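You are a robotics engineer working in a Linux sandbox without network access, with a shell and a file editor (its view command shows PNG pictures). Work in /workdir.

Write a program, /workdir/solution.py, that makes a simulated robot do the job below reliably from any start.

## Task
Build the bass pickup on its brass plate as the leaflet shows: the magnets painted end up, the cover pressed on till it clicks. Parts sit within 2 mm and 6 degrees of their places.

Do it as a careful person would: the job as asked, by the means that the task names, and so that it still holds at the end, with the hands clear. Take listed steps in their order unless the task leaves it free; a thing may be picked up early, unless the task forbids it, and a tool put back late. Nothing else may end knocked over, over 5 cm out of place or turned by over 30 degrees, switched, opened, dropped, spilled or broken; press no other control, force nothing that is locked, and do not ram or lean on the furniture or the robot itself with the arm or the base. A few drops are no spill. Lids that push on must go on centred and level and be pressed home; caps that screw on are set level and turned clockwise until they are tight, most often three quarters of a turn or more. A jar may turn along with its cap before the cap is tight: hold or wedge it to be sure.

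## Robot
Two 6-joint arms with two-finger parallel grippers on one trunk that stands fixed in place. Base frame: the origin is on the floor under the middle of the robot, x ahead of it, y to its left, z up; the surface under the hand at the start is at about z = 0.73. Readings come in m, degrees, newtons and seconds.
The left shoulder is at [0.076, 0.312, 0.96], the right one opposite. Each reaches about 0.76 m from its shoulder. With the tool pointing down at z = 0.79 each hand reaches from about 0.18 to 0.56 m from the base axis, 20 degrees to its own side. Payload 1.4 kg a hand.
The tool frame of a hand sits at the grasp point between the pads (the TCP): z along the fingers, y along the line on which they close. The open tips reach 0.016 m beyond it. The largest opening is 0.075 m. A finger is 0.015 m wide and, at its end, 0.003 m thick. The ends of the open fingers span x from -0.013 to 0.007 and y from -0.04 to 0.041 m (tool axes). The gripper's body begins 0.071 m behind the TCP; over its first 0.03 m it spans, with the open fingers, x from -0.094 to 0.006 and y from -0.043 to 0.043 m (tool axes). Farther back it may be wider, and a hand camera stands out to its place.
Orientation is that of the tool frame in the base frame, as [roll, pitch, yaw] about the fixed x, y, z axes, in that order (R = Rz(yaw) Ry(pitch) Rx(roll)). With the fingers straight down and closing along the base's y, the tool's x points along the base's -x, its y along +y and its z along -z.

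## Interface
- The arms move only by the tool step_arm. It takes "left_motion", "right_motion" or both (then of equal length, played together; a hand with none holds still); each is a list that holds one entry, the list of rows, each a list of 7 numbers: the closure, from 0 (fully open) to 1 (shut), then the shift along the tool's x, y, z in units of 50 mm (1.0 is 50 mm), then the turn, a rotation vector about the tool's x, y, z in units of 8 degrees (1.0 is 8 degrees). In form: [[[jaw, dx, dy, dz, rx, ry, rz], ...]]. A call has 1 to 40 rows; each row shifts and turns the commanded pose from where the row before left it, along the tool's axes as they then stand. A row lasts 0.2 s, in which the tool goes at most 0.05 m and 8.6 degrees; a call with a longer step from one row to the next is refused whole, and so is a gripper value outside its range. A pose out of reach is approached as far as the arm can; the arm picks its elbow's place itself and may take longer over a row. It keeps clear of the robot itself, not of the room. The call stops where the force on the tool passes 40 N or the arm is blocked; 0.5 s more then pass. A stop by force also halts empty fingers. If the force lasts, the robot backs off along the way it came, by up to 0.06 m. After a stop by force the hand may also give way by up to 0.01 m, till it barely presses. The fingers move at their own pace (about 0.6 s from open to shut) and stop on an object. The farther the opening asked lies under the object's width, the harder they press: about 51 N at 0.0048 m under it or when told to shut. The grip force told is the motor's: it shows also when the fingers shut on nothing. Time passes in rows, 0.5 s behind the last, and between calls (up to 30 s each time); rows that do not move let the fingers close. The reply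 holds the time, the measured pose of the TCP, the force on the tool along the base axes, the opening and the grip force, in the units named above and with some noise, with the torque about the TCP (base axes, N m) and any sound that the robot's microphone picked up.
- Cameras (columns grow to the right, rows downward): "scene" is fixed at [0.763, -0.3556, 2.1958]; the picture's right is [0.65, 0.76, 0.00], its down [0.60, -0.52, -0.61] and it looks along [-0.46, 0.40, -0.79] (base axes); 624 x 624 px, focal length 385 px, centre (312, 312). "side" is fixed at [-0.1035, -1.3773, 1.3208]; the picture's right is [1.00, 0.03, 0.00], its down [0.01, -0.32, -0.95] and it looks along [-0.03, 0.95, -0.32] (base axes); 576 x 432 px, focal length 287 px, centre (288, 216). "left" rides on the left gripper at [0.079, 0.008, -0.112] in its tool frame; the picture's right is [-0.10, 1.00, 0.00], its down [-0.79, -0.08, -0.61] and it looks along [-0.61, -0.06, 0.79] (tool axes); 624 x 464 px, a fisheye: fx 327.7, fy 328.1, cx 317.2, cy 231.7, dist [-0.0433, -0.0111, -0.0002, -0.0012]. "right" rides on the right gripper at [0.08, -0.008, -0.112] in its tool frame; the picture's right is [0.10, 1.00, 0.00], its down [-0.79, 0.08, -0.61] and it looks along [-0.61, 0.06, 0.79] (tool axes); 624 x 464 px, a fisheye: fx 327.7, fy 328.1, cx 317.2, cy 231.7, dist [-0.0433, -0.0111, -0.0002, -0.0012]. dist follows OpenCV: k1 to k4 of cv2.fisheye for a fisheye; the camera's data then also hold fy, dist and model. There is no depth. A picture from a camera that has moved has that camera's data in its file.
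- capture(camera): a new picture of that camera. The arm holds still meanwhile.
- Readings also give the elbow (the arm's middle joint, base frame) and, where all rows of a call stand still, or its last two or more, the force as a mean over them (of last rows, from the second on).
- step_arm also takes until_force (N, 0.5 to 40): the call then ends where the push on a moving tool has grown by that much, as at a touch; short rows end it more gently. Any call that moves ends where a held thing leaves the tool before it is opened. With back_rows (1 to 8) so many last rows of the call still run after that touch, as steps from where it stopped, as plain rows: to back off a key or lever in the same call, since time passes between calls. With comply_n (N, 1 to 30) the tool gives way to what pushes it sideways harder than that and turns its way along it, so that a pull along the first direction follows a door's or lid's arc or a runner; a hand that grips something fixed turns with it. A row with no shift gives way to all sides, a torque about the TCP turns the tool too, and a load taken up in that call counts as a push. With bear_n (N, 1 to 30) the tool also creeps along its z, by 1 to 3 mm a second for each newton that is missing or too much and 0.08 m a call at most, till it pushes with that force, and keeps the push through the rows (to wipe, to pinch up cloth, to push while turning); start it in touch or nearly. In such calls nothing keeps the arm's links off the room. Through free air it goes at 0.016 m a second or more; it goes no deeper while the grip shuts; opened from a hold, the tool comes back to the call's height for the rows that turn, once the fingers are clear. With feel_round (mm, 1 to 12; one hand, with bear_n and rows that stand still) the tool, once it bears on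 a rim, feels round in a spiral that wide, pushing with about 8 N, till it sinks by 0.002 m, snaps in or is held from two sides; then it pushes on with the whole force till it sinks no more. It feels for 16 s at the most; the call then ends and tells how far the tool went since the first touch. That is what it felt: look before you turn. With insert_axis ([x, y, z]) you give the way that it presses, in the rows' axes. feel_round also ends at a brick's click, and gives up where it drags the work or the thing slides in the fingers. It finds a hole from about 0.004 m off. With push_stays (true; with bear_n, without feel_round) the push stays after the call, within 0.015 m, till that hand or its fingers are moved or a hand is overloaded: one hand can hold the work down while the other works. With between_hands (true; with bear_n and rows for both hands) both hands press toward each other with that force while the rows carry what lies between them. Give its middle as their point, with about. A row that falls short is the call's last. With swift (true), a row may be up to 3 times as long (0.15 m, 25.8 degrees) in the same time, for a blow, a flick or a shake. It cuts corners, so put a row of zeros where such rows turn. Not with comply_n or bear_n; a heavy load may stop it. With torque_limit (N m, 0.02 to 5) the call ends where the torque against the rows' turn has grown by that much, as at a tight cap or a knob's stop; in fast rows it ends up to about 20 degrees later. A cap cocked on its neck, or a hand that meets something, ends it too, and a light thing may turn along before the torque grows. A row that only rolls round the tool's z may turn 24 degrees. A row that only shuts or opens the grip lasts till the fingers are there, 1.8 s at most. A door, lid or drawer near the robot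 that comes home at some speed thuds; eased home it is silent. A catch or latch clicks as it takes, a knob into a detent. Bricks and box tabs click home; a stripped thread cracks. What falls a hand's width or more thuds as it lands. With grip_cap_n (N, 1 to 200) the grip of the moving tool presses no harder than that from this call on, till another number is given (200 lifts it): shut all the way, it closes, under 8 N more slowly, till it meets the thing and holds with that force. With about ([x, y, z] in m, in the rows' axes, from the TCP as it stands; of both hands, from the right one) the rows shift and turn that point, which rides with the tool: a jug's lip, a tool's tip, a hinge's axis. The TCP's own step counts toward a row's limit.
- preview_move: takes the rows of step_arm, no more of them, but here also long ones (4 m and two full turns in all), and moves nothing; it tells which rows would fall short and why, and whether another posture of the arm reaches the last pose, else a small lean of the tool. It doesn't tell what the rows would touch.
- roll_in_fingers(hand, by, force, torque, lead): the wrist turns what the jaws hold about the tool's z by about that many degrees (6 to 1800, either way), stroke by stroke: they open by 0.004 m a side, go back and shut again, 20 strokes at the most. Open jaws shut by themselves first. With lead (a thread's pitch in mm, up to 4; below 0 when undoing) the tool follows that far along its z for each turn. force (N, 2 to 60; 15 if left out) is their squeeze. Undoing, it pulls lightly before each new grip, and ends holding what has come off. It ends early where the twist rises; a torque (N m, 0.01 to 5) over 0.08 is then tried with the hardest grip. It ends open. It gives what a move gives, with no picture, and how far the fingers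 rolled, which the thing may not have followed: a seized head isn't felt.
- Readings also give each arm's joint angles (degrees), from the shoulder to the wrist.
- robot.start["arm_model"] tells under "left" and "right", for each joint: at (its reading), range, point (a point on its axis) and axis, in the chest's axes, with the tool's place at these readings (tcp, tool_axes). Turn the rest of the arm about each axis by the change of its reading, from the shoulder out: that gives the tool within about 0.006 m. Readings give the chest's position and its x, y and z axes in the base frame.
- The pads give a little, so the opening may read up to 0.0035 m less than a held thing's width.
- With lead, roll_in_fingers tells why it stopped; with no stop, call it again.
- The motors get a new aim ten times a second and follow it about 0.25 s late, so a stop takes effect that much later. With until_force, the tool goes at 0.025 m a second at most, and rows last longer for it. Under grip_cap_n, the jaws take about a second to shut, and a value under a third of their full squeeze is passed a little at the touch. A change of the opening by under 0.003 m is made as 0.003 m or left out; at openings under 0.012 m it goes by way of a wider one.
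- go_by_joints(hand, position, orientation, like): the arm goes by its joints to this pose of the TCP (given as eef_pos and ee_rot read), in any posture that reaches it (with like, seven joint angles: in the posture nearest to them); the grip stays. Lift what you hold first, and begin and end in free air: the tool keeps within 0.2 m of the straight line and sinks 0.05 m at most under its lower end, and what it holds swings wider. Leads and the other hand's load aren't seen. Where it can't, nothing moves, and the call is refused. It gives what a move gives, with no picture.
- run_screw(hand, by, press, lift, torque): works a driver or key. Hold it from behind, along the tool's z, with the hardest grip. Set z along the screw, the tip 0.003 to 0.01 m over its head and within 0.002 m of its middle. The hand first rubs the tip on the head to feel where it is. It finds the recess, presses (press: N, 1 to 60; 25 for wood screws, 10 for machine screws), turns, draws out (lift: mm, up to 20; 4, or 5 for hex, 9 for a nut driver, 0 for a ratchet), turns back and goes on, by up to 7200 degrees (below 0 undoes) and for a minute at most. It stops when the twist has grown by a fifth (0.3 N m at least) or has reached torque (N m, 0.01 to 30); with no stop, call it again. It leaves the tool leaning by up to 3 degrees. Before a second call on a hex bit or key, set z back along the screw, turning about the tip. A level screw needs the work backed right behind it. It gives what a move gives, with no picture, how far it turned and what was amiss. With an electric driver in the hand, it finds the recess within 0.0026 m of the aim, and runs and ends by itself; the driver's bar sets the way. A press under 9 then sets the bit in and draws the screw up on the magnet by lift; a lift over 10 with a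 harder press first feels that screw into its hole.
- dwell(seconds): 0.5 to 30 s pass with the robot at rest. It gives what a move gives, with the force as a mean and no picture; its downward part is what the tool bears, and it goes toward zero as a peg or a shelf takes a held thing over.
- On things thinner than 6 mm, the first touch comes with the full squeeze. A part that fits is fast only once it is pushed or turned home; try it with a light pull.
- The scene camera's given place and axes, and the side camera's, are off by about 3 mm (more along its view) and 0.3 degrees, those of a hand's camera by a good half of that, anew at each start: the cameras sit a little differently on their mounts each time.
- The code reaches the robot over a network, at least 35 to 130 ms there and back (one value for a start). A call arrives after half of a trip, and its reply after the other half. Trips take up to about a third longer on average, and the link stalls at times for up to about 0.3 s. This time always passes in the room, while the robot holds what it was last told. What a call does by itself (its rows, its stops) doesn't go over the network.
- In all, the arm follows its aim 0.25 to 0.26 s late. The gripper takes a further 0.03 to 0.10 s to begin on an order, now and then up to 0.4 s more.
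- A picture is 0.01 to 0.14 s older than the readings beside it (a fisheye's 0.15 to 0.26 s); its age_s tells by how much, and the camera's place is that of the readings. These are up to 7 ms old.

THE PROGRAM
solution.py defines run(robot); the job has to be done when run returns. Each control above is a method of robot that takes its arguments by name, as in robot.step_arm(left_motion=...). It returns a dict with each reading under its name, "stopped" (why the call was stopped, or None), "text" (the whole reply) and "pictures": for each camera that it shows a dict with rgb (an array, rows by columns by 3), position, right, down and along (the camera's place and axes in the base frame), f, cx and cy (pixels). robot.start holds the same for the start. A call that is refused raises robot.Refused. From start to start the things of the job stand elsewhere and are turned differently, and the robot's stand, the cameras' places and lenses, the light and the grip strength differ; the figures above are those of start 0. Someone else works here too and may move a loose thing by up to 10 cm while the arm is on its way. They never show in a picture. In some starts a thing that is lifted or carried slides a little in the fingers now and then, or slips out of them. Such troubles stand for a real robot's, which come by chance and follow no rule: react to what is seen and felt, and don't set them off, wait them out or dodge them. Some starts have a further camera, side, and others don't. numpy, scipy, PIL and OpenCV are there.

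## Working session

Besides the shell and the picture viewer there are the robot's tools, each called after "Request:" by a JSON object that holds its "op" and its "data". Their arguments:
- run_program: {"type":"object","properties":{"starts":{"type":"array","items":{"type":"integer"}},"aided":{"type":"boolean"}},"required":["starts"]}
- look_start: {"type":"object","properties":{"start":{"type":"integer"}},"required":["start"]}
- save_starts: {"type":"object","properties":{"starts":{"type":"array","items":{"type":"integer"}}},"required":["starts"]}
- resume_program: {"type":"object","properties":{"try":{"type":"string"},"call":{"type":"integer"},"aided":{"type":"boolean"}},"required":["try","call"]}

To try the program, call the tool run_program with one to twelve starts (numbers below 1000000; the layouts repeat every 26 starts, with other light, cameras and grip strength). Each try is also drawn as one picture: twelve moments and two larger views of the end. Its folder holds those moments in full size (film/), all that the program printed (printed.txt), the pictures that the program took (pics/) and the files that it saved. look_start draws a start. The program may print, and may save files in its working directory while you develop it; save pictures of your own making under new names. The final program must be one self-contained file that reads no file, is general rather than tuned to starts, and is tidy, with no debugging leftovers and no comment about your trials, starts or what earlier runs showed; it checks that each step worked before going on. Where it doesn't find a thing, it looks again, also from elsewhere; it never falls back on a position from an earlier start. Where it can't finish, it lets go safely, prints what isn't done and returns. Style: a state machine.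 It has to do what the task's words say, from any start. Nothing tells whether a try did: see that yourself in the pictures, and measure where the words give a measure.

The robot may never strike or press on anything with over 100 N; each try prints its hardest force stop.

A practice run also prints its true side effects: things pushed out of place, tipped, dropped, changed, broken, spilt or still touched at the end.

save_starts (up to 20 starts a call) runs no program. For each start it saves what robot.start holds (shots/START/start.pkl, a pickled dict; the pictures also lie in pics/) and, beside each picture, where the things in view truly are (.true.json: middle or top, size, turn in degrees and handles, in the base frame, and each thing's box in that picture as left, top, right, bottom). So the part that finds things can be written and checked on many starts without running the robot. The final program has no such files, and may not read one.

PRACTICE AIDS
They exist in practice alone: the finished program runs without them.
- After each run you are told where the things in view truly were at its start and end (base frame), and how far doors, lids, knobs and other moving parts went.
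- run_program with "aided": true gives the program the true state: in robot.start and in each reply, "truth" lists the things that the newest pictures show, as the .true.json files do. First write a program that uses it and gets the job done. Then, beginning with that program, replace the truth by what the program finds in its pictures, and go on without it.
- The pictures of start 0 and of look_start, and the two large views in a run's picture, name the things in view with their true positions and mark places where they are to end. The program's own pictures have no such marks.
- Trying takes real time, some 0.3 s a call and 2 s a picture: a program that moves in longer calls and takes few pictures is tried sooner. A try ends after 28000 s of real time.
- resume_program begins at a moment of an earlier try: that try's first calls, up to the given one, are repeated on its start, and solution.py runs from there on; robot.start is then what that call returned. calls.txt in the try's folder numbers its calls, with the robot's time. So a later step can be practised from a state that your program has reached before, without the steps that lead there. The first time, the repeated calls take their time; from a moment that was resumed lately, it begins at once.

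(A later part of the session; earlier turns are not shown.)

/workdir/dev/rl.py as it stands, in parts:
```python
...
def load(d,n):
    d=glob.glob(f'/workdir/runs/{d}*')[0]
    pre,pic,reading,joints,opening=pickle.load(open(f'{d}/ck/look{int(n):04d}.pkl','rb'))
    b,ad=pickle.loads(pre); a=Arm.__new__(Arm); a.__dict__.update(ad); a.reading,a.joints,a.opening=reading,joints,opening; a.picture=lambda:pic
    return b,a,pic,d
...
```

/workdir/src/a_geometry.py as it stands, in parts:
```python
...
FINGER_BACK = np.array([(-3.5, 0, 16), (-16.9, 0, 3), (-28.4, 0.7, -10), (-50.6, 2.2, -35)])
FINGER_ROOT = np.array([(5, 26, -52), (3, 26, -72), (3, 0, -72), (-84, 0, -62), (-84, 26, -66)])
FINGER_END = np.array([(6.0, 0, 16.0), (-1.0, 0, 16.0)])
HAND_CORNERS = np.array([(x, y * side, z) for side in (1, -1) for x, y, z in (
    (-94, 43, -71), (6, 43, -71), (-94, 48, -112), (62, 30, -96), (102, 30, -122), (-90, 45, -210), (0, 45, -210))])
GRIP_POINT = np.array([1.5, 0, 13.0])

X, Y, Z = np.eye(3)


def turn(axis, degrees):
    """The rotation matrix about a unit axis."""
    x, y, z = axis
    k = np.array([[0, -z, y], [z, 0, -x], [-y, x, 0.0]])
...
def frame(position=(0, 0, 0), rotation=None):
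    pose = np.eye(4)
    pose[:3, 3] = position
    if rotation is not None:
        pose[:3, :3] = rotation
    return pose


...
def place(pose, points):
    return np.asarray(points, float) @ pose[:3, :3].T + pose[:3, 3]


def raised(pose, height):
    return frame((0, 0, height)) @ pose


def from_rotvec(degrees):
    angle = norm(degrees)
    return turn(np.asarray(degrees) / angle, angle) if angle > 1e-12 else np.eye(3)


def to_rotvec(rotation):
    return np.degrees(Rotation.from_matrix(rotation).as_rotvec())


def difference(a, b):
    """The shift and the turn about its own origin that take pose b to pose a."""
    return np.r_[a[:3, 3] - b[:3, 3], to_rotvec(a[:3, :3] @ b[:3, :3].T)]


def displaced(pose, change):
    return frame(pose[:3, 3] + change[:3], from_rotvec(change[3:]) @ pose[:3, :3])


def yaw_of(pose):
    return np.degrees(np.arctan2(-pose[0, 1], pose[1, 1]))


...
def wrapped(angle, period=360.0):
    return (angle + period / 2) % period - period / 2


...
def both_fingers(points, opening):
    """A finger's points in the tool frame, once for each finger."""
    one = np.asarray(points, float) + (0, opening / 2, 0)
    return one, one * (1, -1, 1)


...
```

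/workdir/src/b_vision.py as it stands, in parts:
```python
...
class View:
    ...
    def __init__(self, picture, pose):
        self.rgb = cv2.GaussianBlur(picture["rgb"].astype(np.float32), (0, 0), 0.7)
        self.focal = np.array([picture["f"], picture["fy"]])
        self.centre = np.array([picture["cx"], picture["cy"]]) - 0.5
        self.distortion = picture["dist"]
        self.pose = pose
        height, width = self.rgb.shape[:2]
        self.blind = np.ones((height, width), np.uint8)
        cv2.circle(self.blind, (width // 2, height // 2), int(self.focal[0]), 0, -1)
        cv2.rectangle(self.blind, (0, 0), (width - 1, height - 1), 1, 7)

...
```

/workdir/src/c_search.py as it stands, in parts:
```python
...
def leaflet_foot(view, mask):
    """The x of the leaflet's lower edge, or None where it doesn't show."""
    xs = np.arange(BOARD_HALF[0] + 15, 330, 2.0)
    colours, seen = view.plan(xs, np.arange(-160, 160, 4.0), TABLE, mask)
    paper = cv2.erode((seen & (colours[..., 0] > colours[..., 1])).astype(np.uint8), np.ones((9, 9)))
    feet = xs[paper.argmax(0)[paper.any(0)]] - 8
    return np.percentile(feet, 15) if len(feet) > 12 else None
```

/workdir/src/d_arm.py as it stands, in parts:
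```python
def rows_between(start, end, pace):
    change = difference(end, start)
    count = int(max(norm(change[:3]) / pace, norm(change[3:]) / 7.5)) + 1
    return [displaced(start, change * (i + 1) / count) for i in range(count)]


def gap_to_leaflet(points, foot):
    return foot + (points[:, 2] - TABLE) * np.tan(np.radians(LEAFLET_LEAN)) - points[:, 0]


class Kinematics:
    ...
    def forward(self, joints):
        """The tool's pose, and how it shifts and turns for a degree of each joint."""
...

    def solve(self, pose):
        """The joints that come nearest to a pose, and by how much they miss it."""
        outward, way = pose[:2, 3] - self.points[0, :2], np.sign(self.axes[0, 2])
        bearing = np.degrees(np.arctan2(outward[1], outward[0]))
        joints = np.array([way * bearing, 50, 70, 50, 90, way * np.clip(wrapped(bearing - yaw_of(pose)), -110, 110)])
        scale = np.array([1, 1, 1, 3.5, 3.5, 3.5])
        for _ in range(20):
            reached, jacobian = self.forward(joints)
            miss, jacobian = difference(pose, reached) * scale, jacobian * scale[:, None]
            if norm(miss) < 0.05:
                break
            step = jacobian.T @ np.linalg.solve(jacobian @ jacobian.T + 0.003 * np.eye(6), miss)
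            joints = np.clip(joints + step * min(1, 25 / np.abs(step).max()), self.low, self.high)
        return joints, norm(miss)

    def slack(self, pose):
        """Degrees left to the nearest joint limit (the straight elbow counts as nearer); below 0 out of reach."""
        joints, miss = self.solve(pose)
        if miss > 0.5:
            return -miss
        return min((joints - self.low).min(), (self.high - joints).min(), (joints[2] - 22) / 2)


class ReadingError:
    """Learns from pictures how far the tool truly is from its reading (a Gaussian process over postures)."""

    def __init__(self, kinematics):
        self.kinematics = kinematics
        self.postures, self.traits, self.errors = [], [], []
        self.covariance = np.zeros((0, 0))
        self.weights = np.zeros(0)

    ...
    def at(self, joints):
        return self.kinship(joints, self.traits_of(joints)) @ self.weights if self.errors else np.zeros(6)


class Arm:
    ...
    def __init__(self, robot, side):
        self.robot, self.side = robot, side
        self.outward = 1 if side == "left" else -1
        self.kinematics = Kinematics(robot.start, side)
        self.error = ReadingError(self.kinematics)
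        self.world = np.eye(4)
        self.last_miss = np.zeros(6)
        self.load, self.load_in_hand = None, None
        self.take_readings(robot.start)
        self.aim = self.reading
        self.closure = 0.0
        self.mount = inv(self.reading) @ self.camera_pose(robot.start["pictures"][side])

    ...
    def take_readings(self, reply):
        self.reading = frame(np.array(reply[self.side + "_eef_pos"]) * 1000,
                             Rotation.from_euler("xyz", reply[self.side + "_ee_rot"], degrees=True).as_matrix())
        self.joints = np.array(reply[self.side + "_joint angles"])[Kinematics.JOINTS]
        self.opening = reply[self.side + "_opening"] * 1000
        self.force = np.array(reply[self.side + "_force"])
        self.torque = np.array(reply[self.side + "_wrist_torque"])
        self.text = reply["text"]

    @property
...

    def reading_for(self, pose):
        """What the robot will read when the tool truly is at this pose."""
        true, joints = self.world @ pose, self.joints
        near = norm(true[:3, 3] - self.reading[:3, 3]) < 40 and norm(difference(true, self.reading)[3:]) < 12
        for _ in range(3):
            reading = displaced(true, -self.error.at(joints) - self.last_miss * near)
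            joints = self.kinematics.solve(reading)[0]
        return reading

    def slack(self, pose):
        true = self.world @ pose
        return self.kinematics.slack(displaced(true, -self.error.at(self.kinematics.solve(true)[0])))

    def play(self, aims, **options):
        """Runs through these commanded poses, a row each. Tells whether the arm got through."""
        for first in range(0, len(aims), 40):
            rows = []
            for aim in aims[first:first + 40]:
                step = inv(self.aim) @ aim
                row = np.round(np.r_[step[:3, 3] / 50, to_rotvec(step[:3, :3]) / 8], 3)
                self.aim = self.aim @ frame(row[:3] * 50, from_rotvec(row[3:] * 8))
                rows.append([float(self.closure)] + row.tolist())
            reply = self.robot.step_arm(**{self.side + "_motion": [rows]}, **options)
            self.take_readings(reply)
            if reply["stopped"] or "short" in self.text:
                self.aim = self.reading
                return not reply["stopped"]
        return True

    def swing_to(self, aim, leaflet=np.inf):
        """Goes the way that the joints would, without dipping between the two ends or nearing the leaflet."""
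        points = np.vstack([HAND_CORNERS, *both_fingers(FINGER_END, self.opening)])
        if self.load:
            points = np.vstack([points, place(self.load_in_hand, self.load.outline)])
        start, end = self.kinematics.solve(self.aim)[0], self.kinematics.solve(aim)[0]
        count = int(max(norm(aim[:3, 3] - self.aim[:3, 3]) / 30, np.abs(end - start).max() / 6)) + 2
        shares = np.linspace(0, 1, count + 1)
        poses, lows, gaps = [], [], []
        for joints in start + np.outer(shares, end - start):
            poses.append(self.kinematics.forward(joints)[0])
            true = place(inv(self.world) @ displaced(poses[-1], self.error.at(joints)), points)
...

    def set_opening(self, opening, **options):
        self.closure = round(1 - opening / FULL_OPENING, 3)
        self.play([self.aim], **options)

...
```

View /tmp/p.png

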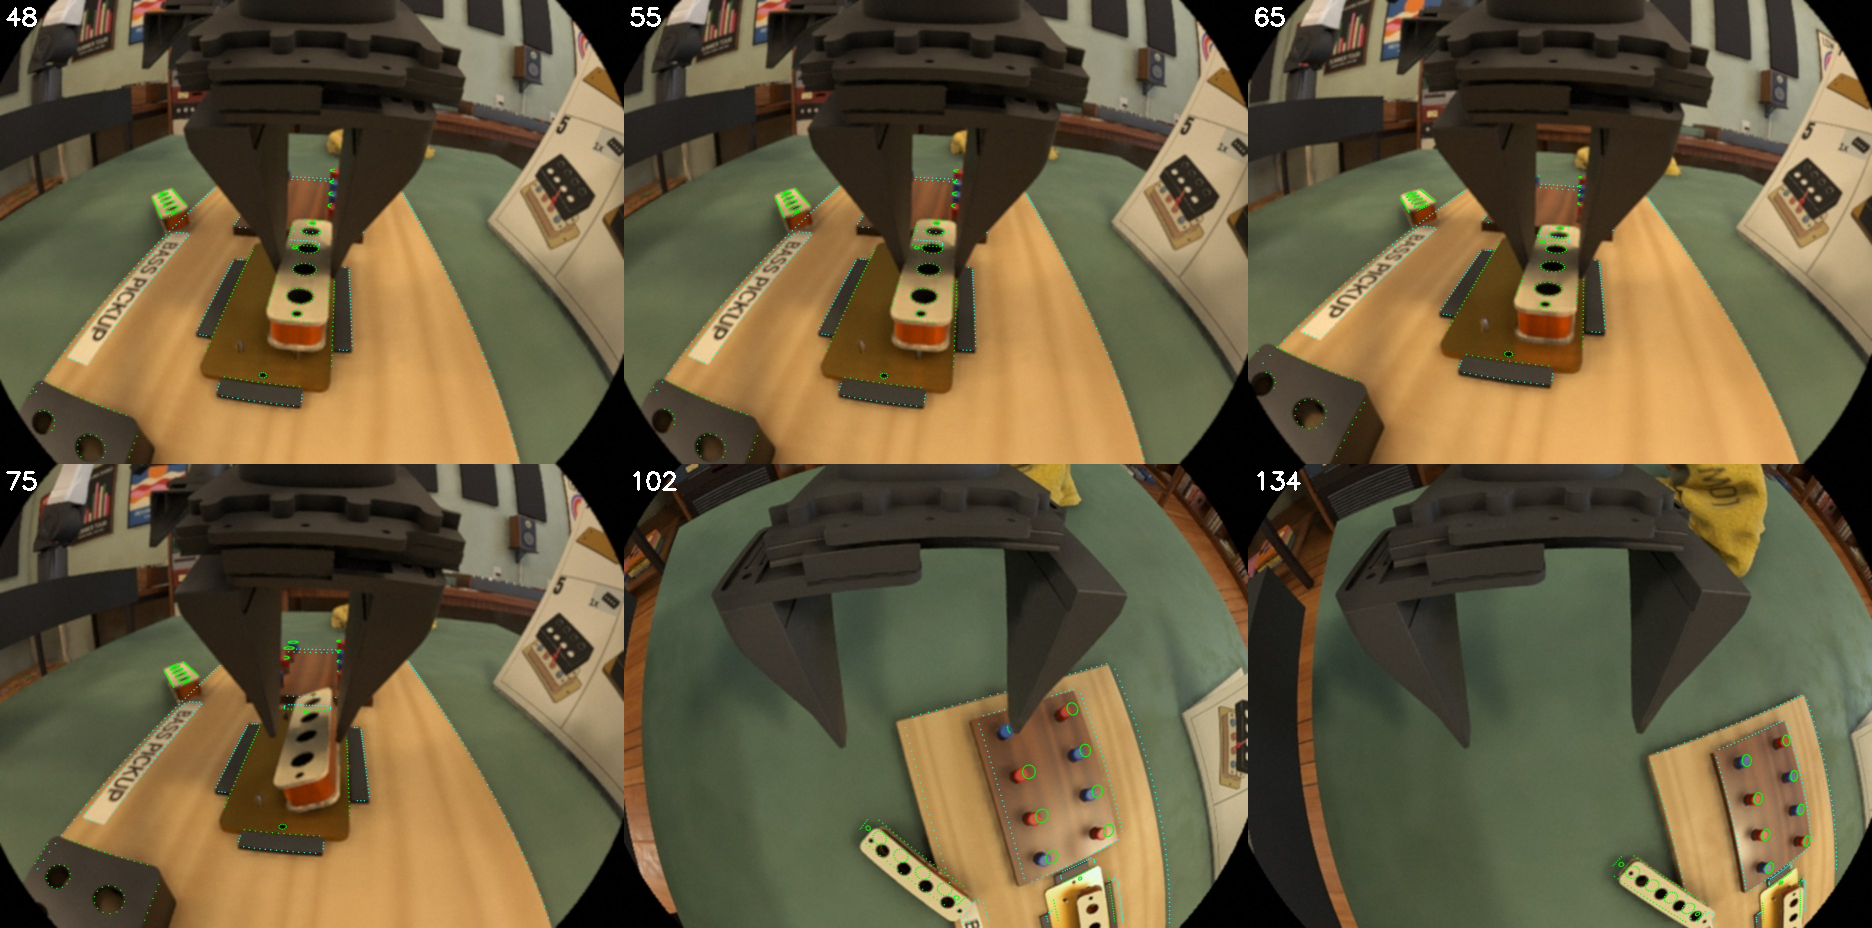

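```bash
cd /workdir
python3 - <<'E'
p='src/a_geometry.py'; s=open(p).read()
s=s.replace('''FINGER_END = np.array([(6.0, 0, 16.0), (-1.0, 0, 16.0)])
''','''FINGER_END = np.array([(6.0, 0, 16.0), (-1.0, 0, 16.0)])
PAD_END = np.array([(6.0, 0, 17.0), (-7.5, 0, 17.0)])
PAD_BACK = np.array([PAD_END[1], (-20, 0, 3), *FINGER_BACK[2:]])
''')
s=s.replace('''GRIP_POINT = np.array([1.5, 0, 13.0])
''','''GRIP_POINT = np.array([0, 0, 14.0])
JOINT_STIFFNESS = np.array([80, 80, 80, 10, 10, 10])  # N m per radian
''')
s=s.replace('''def difference(a, b):''','''def turned_about(pose, point, rotation):
    return frame(point, rotation) @ frame(-np.asarray(point)) @ pose


def difference(a, b):''')
s=s.replace('''X, Y, Z = np.eye(3)
''','''X, Y, Z = np.eye(3)


class Setback(Exception):
    """A step didn't work."""
''')
open(p,'w').write(s)

p='src/d_arm.py'; s=open(p).read()
s=s.replace('''    def solve(self, pose):
        """The joints that come nearest to a pose, and by how much they miss it."""
        outward, way = pose[:2, 3] - self.points[0, :2], np.sign(self.axes[0, 2])
        bearing = np.degrees(np.arctan2(outward[1], outward[0]))
        joints = np.array([way * bearing, 50, 70, 50, 90, way * np.clip(wrapped(bearing - yaw_of(pose)), -110, 110)])
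''','''    def solve(self, pose, joints=None):
        """The joints that come nearest to a pose, and by how much they miss it."""
        if joints is None:
            outward, way = pose[:2, 3] - self.points[0, :2], np.sign(self.axes[0, 2])
            bearing = np.degrees(np.arctan2(outward[1], outward[0]))
            roll = np.clip(wrapped(bearing - yaw_of(pose)), -110, 110)
            joints = np.array([way * bearing, 50, 70, 50, 90, way * roll])
''')
a=s.index('    def slack(self, pose):\n        """Degrees'); b=s.index('class ReadingError')
s=s[:a]+'''    def slack(self, joints):
        """Degrees left to the nearest joint limit; the straight elbow counts as nearer."""
        return min((joints - self.low).min(), (self.high - joints).min(), (joints[2] - 22) / 2)


'''+s[b:]
a=s.index('    def reading_for(self'); b=s.index('    def set_opening')
s=s[:a]+'''    def reading_for(self, pose):
        """What the robot will read when the tool truly is at this pose."""
        true, joints = self.world @ pose, self.joints
        near = norm(true[:3, 3] - self.reading[:3, 3]) < 60 and norm(difference(true, self.reading)[3:]) < 25
        for _ in range(2):
            joints = self.kinematics.solve(displaced(true, -self.error.at(joints)), joints if near else None)[0]
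        return displaced(true, -self.error.at(joints) - self.last_miss * near)

    def slack(self, pose, heights=(0,)):
        """The least slack of the joints at these heights above a pose; 0 where it is out of reach."""
        true = self.world @ pose
        joints, miss = self.kinematics.solve(true)
        reading, least = displaced(true, -self.error.at(joints)), np.inf
        for height in heights:
            if miss < 60:
                joints, miss = self.kinematics.solve(raised(reading, height), joints)
            if miss > 0.5:
                return 0.0
            least = min(least, self.kinematics.slack(joints) + height / 15)
        return least

    def play(self, aims, **options):
        """Runs through these commanded poses, a row each."""
        for first in range(0, len(aims), 40):
            rows, commanded = [], self.aim
            for aim in aims[first:first + 40]:
                step = inv(commanded) @ aim
                row = np.round(np.r_[step[:3, 3] / 50, to_rotvec(step[:3, :3]) / 8], 3)
                commanded = commanded @ frame(row[:3] * 50, from_rotvec(row[3:] * 8))
                rows.append([float(self.closure)] + row.tolist())
            reply = self.robot.step_arm(**{self.side + "_motion": [rows]}, **options)
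            self.take_readings(reply)
            halted = reply["stopped"] or "out of reach" in reply["text"]
            self.aim = self.reading if halted else commanded
            if halted:
                raise Setback(reply["stopped"] or "a pose was out of reach")

    def swing_to(self, aim, leaflet=np.inf):
        """Goes the way that the joints would, without dipping between the two ends or nearing the leaflet."""
        lead = difference(self.aim, self.reading)
        if norm(lead[:3]) > 12 or norm(lead[3:]) > 3.5:
            self.aim = self.reading
        points = np.vstack([HAND_CORNERS, *both_fingers(PAD_END, self.opening)])
        if self.load:
            points = np.vstack([points, place(self.load_in_hand, self.load.outline)])
        start, end = self.kinematics.solve(self.aim, self.joints)[0], self.kinematics.solve(aim)[0]
        count = int(max(norm(aim[:3, 3] - self.aim[:3, 3]) / 30, np.abs(end - start).max() / 6)) + 2
        shares = np.linspace(0, 1, count + 1)
        poses, lows, gaps = [], [], []
        for joints in start + np.outer(shares, end - start):
            poses.append(self.kinematics.forward(joints)[0])
            true = place(inv(self.world) @ displaced(poses[-1], self.error.at(joints)), points)
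            lows.append(true[:, 2].min())
            gaps.append(min(gap_to_leaflet(true, leaflet).min(), 30))
        lifts = lows[0] + shares * (lows[-1] - lows[0]) - lows
        retreats = np.maximum(gaps[0] + shares * (gaps[-1] - gaps[0]) - gaps, 0)
        aims = [self.aim]
        for pose, lift, retreat in zip(poses[1:-1], lifts[1:-1], retreats[1:-1]):
            aims += rows_between(aims[-1], frame((-retreat, 0, lift)) @ pose, 40)
        self.play(aims[1:] + rows_between(aims[-1], aim, 40))

    def go(self, *poses, pace=8.0):
        """Moves through poses by as much as they are away. Friction or a touch may keep the tool short of them."""
        aims = [self.aim]
        for pose in poses:
            aims += rows_between(aims[-1], displaced(self.aim, difference(self.reading_for(pose), self.reading)), pace)
        self.play(aims[1:])

    def settle(self, pose, across, height, angle, point=GRIP_POINT, tries=4):
        """Nudges the sticky joints until this point of the tool is where the pose has it."""
        pivot = frame(point)
        target = self.reading_for(pose) @ pivot
        for _ in range(tries):
            miss = difference(target, self.reading @ pivot)
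            aim = displaced(self.aim @ pivot, 0.7 * miss) @ inv(pivot)
            there = norm(miss[:2]) < across and abs(miss[2]) < height and norm(miss[3:]) < angle
            if there or norm(aim[:3, 3] - self.reading[:3, 3]) > 14:
                return
            self.play(rows_between(self.aim, aim, 8))

    def bear_down(self, touch, force):
        """Commands the soft joints so far beyond the aim touch that the tool presses straight down."""
        joints = self.kinematics.solve(touch, self.joints)[0]
        torques = np.degrees(self.kinematics.forward(joints)[1][:3]).T @ (-Z * force) / 1000
        aim = self.kinematics.forward(joints + np.degrees(torques / JOINT_STIFFNESS))[0]
        self.play(rows_between(self.aim, aim, 8) + [aim] * 2)

'''+s[b:]
s=s.replace('''        self.torque = np.array(reply[self.side + "_wrist_torque"])
        self.text = reply["text"]
''','''        self.text = reply["text"]
''')
s=s.replace('''        self.load, self.load_in_hand = None, None
''','''        self.last_fit = (np.zeros(6), 1.0)
        self.load, self.load_in_hand = None, None
''')
open(p,'w').write(s)

p='src/b_vision.py'; s=open(p).read()
s=s.replace('''        self.pose = pose
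        height''','''        self.pose = pose
        self.located = False
        height''')
open(p,'w').write(s)
p='src/c_search.py'; s=open(p).read()
s=s.replace("np.ones((9, 9)))","np.ones((31, 11)))").replace("[paper.any(0)]] - 8","[paper.any(0)]] - 30").replace("BOARD_HALF[0] + 15, 330, 2.0","BOARD_HALF[0] + 15, 380, 2.0")
open(p,'w').write(s)
E
cat dev/t10.py | head -40; cat dev/rl.py
```

```text
import sys,pickle,json,time; sys.path.insert(0,'/workdir/dev')
from lib import *
np.set_printoptions(precision=1,suppress=True,linewidth=200)
def truth(s):
    T={}
    for c in ('scene','left','right'):
        for t in json.load(open(f'/workdir/shots/{s}/pics/000_{c}.true.json'))['things']: T[(t['name'],tuple(t['centre']))]=t
    T=list(T.values()); p=[t for t in T if 'brass' in t['name']]
    return T
C={0:(550,-50),1:(500,0),2:(500,-50),3:(500,-100),5:(500,100),6:(550,50),7:(550,100),9:(500,-100),10:(500,-100),11:(550,0)}
if __name__=='__main__':
  for s in C:
    L=pickle.load(open(f'/workdir/runs/007_start{s}/log.pkl','rb')); T=truth(s)
    for k in (2,4):
        l=L[k]; t0=time.time()
        v=View(l['picture'],l['reading']@l['mount']); v.hide_gripper(l['reading'],l['opening'])
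        f=find_board(v); v.pose=inv(f.pose)@v.pose
        mask=v.blind.copy(); v.cover_up(mask,box_corners(RACK_X,RACK_Y,(0,20)),1)
        for kind in ('coil','cover'):
            out=[]
            for g in likely_places(v,kind,mask):
                f=fit_roughly_known(v,kind,g,mask)
                c=place(f.pose,(0,0,-SIZES[kind][2]/2))+(*C[s],739)
                d=min([(norm(c-np.array(t['centre'])*1000),t['tilt']) for t in T if kind in t['name']])
                out.append(f'[{f.met}/{f.shown} {f.share:.2f} d{d[0]:.0f} t{tilt_of(f.pose):.0f}/{d[1]}]')
            print(s,k,kind,*out)
  print(time.time()-t0)
"""replay looks offline"""
import sys,pickle,glob,time,os; sys.path.insert(0,'/workdir/dev')
import lib
from lib import *
np.set_printoptions(precision=2,suppress=True,linewidth=200)
_h=open('/workdir/dev/hooks.py').read()
exec(_h[_h.index('def nm('):_h.index('_picture = Arm')]); exec(_h[_h.index('def overlay'):_h.index('_look = Bench')])
def load(d,n):
    d=glob.glob(f'/workdir/runs/{d}*')[0]
    pre,pic,reading,joints,opening=pickle.load(open(f'{d}/ck/look{int(n):04d}.pkl','rb'))
    b,ad=pickle.loads(pre); a=Arm.__new__(Arm); a.__dict__.update(ad); a.reading,a.joints,a.opening=reading,joints,opening; a.picture=lambda:pic
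    return b,a,pic,d
def looks(d): return [int(f[-8:-4]) for f in sorted(glob.glob(glob.glob(f'/workdir/runs/{d}*')[0]+'/ck/look*.pkl'))]
if __name__=='__main__':
    for n in sys.argv[2:] or looks(sys.argv[1]):
        b,a,pic,d=load(sys.argv[1],n); before=a.pose; n0=list(b.parts); t=time.time()
        v=b.look(a); last={}
        for k,f in v.fits: last.setdefault(k,[]).append('%d/%d'%(f.met,f.shown))
        print(n,a.side[0],v.located,difference(a.pose,before),' '.join(k+':'+','.join(x if len(x)<4 else x[:1]+['..%d..'%len(x)]+x[-1:]) for k,x in last.items() if k!='?'),['GONE '+nm(p) for p in n0 if p not in b.parts] or '',nm(a.load) if a.load else '','%.1fs'%(time.time()-t))
        overlay(b,v,pic['rgb'],f'{d}/ov/{int(n):04d}.jpg')
```

```bash
cd /workdir && ls -la . src dev && wc -l src/*.py && cat dev/build.sh && cat src/a_geometry.py
```

```text
.:
total 104
drwxr-xr-x  9 agent agent  4096 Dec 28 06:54 .
drwxr-xr-x 22 root  root   4096 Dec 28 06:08 ..
drwxr-xr-x  2 agent agent  4096 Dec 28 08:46 __pycache__
drwxr-xr-x  2 agent agent  4096 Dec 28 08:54 dev
drwxr-xr-x  2 agent agent  4096 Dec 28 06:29 pics
drwxr-xr-x 34 agent agent  4096 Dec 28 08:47 runs
drwxr-xr-x 30 agent agent  4096 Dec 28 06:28 shots
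-rw-r--r--  1 agent agent 61727 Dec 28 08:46 solution.py
drwxr-xr-x  2 agent agent  4096 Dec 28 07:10 src
drwxr-xr-x  3 agent agent  4096 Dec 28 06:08 start0

dev:
total 256
drwxr-xr-x 2 agent agent  4096 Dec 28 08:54 .
drwxr-xr-x 9 agent agent  4096 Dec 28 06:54 ..
-rw-r--r-- 1 agent agent  2552 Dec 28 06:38 Ms.pkl
-rw-r--r-- 1 agent agent  3144 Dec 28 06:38 Ms2.pkl
-rw-r--r-- 1 agent agent  3619 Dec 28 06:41 Ms3.pkl
-rw-r--r-- 1 agent agent  4357 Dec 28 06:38 ba.py
-rw-r--r-- 1 agent agent  1272 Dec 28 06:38 ba2.py
-rw-r--r-- 1 agent agent  4103 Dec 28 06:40 ba3.py
-rw-r--r-- 1 agent agent  1643 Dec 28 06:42 base.py
-rwxr-xr-x 1 agent agent   187 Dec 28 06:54 build.sh
-rw-r--r-- 1 agent agent   196 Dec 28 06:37 c0.pkl
-rw-r--r-- 1 agent agent  1440 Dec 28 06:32 e2.py
-rw-r--r-- 1 agent agent  1485 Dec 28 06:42 e3.py
-rw-r--r-- 1 agent agent   452 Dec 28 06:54 e4.py
-rw-r--r-- 1 agent agent  5364 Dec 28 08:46 hooks.py
-rw-r--r-- 1 agent agent  1178 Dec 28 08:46 j1.py
-rw-r--r-- 1 agent agent  1143 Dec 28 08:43 j2.py
-rw-r--r-- 1 agent agent  1101 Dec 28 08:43 j3.py
-rw-r--r-- 1 agent agent   481 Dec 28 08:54 j4.py
-rw-r--r-- 1 agent agent  2366 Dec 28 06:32 kin.py
-rwxr-xr-x 1 agent agent   159 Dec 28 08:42 lg.sh
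-rw-r--r-- 1 agent agent 54839 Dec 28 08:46 lib.py
-rw-r--r-- 1 agent agent   465 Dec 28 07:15 m.py
-rwxr-xr-x 1 agent agent    85 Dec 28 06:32 mk.sh
-rw-r--r-- 1 agent agent   780 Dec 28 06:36 ml.py
-rw-r--r-- 1 agent agent   625 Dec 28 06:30 mont.py
-rw-r--r-- 1 agent agent   842 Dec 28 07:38 mv.py
-rw-r--r-- 1 agent agent   315 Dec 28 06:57 ov.py
-rw-r--r-- 1 agent agent    33 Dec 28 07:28 r1.py
-rw-r--r-- 1 agent agent  1935 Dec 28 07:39 r2.py
-rw-r--r-- 1 agent agent  1565 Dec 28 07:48 r3.py
-rw-r--r-- 1 agent agent  1524 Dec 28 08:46 r4.py
-rw-r--r-- 1 agent agent  1380 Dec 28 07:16 rl.py
-rw-r--r-- 1 agent agent  2240 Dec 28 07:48 sim.py
-rw-r--r-- 1 agent agent  1015 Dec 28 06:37 t1.py
-rw-r--r-- 1 agent agent  1424 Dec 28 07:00 t10.py
-rw-r--r-- 1 agent agent  1104 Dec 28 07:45 t11.py
-rw-r--r-- 1 agent agent   517 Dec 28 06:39 t2.py
-rw-r--r-- 1 agent agent  1121 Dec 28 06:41 t3.py
-rw-r--r-- 1 agent agent   947 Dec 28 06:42 t4.py
-rw-r--r-- 1 agent agent   924 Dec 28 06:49 t5.py
-rw-r--r-- 1 agent agent  2864 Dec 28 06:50 t6.py
-rw-r--r-- 1 agent agent   522 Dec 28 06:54 t7.py
-rw-r--r-- 1 agent agent   576 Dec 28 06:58 t8.py
-rw-r--r-- 1 agent agent   610 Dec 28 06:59 t9.py
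-rw-r--r-- 1 agent agent   750 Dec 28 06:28 tab.py
-rw-r--r-- 1 agent agent   998 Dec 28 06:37 vis0.py
-rw-r--r-- 1 agent agent   555 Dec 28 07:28 z.py

src:
total 80
drwxr-xr-x 2 agent agent  4096 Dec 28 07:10 .
drwxr-xr-x 9 agent agent  4096 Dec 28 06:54 ..
-rw-r--r-- 1 agent agent  4415 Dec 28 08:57 a_geometry.py
-rw-r--r-- 1 agent agent 10283 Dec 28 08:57 b_vision.py
-rw-r--r-- 1 agent agent  4924 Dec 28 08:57 c_search.py
-rw-r--r-- 1 agent agent 12114 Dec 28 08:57 d_arm.py
-rw-r--r-- 1 agent agent  9479 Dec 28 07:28 e_bench.py
-rw-r--r-- 1 agent agent  6792 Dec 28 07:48 f_plan.py
-rw-r--r-- 1 agent agent  8291 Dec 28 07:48 g_job.py
  131 src/a_geometry.py
  186 src/b_vision.py
   88 src/c_search.py
  240 src/d_arm.py
  194 src/e_bench.py
  140 src/f_plan.py
  217 src/g_job.py
 1196 total
#!/bin/bash
cd /workdir; cat src/*.py > dev/lib.py
if [ -z "$1" ]; then cp dev/lib.py solution.py; else cat dev/lib.py dev/hooks.py $1 > solution.py; fi
python3 -m py_compile solution.py
"""Builds the bass pickup as its leaflet shows.

The steps are: two coils onto the pins of the brass plate, four red magnets into
the inner holes, four blue ones into the outer holes, and the cover pressed on.

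The arms' readings are off by degrees and millimetres, so every move that matters
is referred to a picture from the hand's own camera. Edge models of the kit board
and of the parts are fitted to each picture; that gives the true pose of the hand
and of the parts in the board's frame ("world": origin under the middle of the
plate's nest, y along the board toward the magnet rack, z up). Lengths are in
millimetres and angles in degrees unless a name says otherwise.
"""
import itertools

import cv2
import numpy as np
from numpy.linalg import inv, norm
from scipy.spatial.transform import Rotation

# The kit.
BOARD_TOP_IN_BASE = 739.0
TABLE = -9.0
BOARD_HALF = (94.9, 210.0)
PLATE_HALF, PLATE_TOP = (25.05, 54.1), 2.6
PIN_Y, PIN_TOP = 39.0, 8.0
ROW_X, HOLE_YS = 11.25, (-28.5, -9.5, 9.5, 28.5)
RACK_X, RACK_Y, RACK_TOP = (-44.1, 44.1), (67.0, 195.3), 6.2
RACK_SLOTS = [(x, 83.0 + 32.0 * k) for x in (-24.0, 24.0) for k in range(4)]
MAGNET_RADIUS, PAINT_LENGTH = 4.6, 6.5
SIZES = {"plate": (50.1, 108.2, PLATE_TOP), "coil": (21.0, 86.0, 14.0), "cover": (49.0, 91.2, 16.0),
         "red": (9.5, 9.5, 19.5), "blue": (9.5, 9.5, 17.5)}
MAGNETS = ("red", "blue")
LEAFLET_LEAN = 18.0

# The gripper, in the tool frame. A finger's points are (x, distance behind its pad, z).
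FULL_OPENING = 75.0
FINGER_FRONT = np.array([(5.8, 2.85, 16), (5.3, 5.2, 2), (7.9, 8.3, -19), (5.9, 21.7, -45)])
FINGER_BACK = np.array([(-3.5, 0, 16), (-16.9, 0, 3), (-28.4, 0.7, -10), (-50.6, 2.2, -35)])
FINGER_ROOT = np.array([(5, 26, -52), (3, 26, -72), (3, 0, -72), (-84, 0, -62), (-84, 26, -66)])
FINGER_END = np.array([(6.0, 0, 16.0), (-1.0, 0, 16.0)])
PAD_END = np.array([(6.0, 0, 17.0), (-7.5, 0, 17.0)])
PAD_BACK = np.array([PAD_END[1], (-20, 0, 3), *FINGER_BACK[2:]])
HAND_CORNERS = np.array([(x, y * side, z) for side in (1, -1) for x, y, z in (
    (-94, 43, -71), (6, 43, -71), (-94, 48, -112), (62, 30, -96), (102, 30, -122), (-90, 45, -210), (0, 45, -210))])
GRIP_POINT = np.array([0, 0, 14.0])
JOINT_STIFFNESS = np.array([80, 80, 80, 10, 10, 10])  # N m per radian

X, Y, Z = np.eye(3)


class Setback(Exception):
    """A step didn't work."""


def turn(axis, degrees):
    """The rotation matrix about a unit axis."""
    x, y, z = axis
    k = np.array([[0, -z, y], [z, 0, -x], [-y, x, 0.0]])
    angle = np.radians(degrees)
    return np.eye(3) + np.sin(angle) * k + (1 - np.cos(angle)) * k @ k


def frame(position=(0, 0, 0), rotation=None):
    pose = np.eye(4)
    pose[:3, 3] = position
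    if rotation is not None:
        pose[:3, :3] = rotation
    return pose


def flat(x, y, z, yaw=0.0):
    return frame((x, y, z), turn(Z, yaw))


def place(pose, points):
    return np.asarray(points, float) @ pose[:3, :3].T + pose[:3, 3]


def raised(pose, height):
    return frame((0, 0, height)) @ pose


def from_rotvec(degrees):
    angle = norm(degrees)
    return turn(np.asarray(degrees) / angle, angle) if angle > 1e-12 else np.eye(3)


def to_rotvec(rotation):
    return np.degrees(Rotation.from_matrix(rotation).as_rotvec())


def turned_about(pose, point, rotation):
    return frame(point, rotation) @ frame(-np.asarray(point)) @ pose


def difference(a, b):
    """The shift and the turn about its own origin that take pose b to pose a."""
    return np.r_[a[:3, 3] - b[:3, 3], to_rotvec(a[:3, :3] @ b[:3, :3].T)]


def displaced(pose, change):
    return frame(pose[:3, 3] + change[:3], from_rotvec(change[3:]) @ pose[:3, :3])


def yaw_of(pose):
    return np.degrees(np.arctan2(-pose[0, 1], pose[1, 1]))


def tilt_of(pose):
    return np.degrees(np.arccos(np.clip(pose[2, 2], -1, 1)))


def wrapped(angle, period=360.0):
    return (angle + period / 2) % period - period / 2


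def hand_axes(yaw, pitch=0.0, roll=0.0):
    """Fingers down. With yaw 0 the camera is on the robot's side; a positive pitch lowers it."""
    return turn(Z, yaw) @ turn(X, roll) @ turn(Y, -pitch) @ np.diag([-1.0, 1.0, -1.0])


def both_fingers(points, opening):
    """A finger's points in the tool frame, once for each finger."""
    one = np.asarray(points, float) + (0, opening / 2, 0)
    return one, one * (1, -1, 1)


def box_corners(xs, ys, zs):
    return np.array(list(itertools.product(xs, ys, zs)), float)
```

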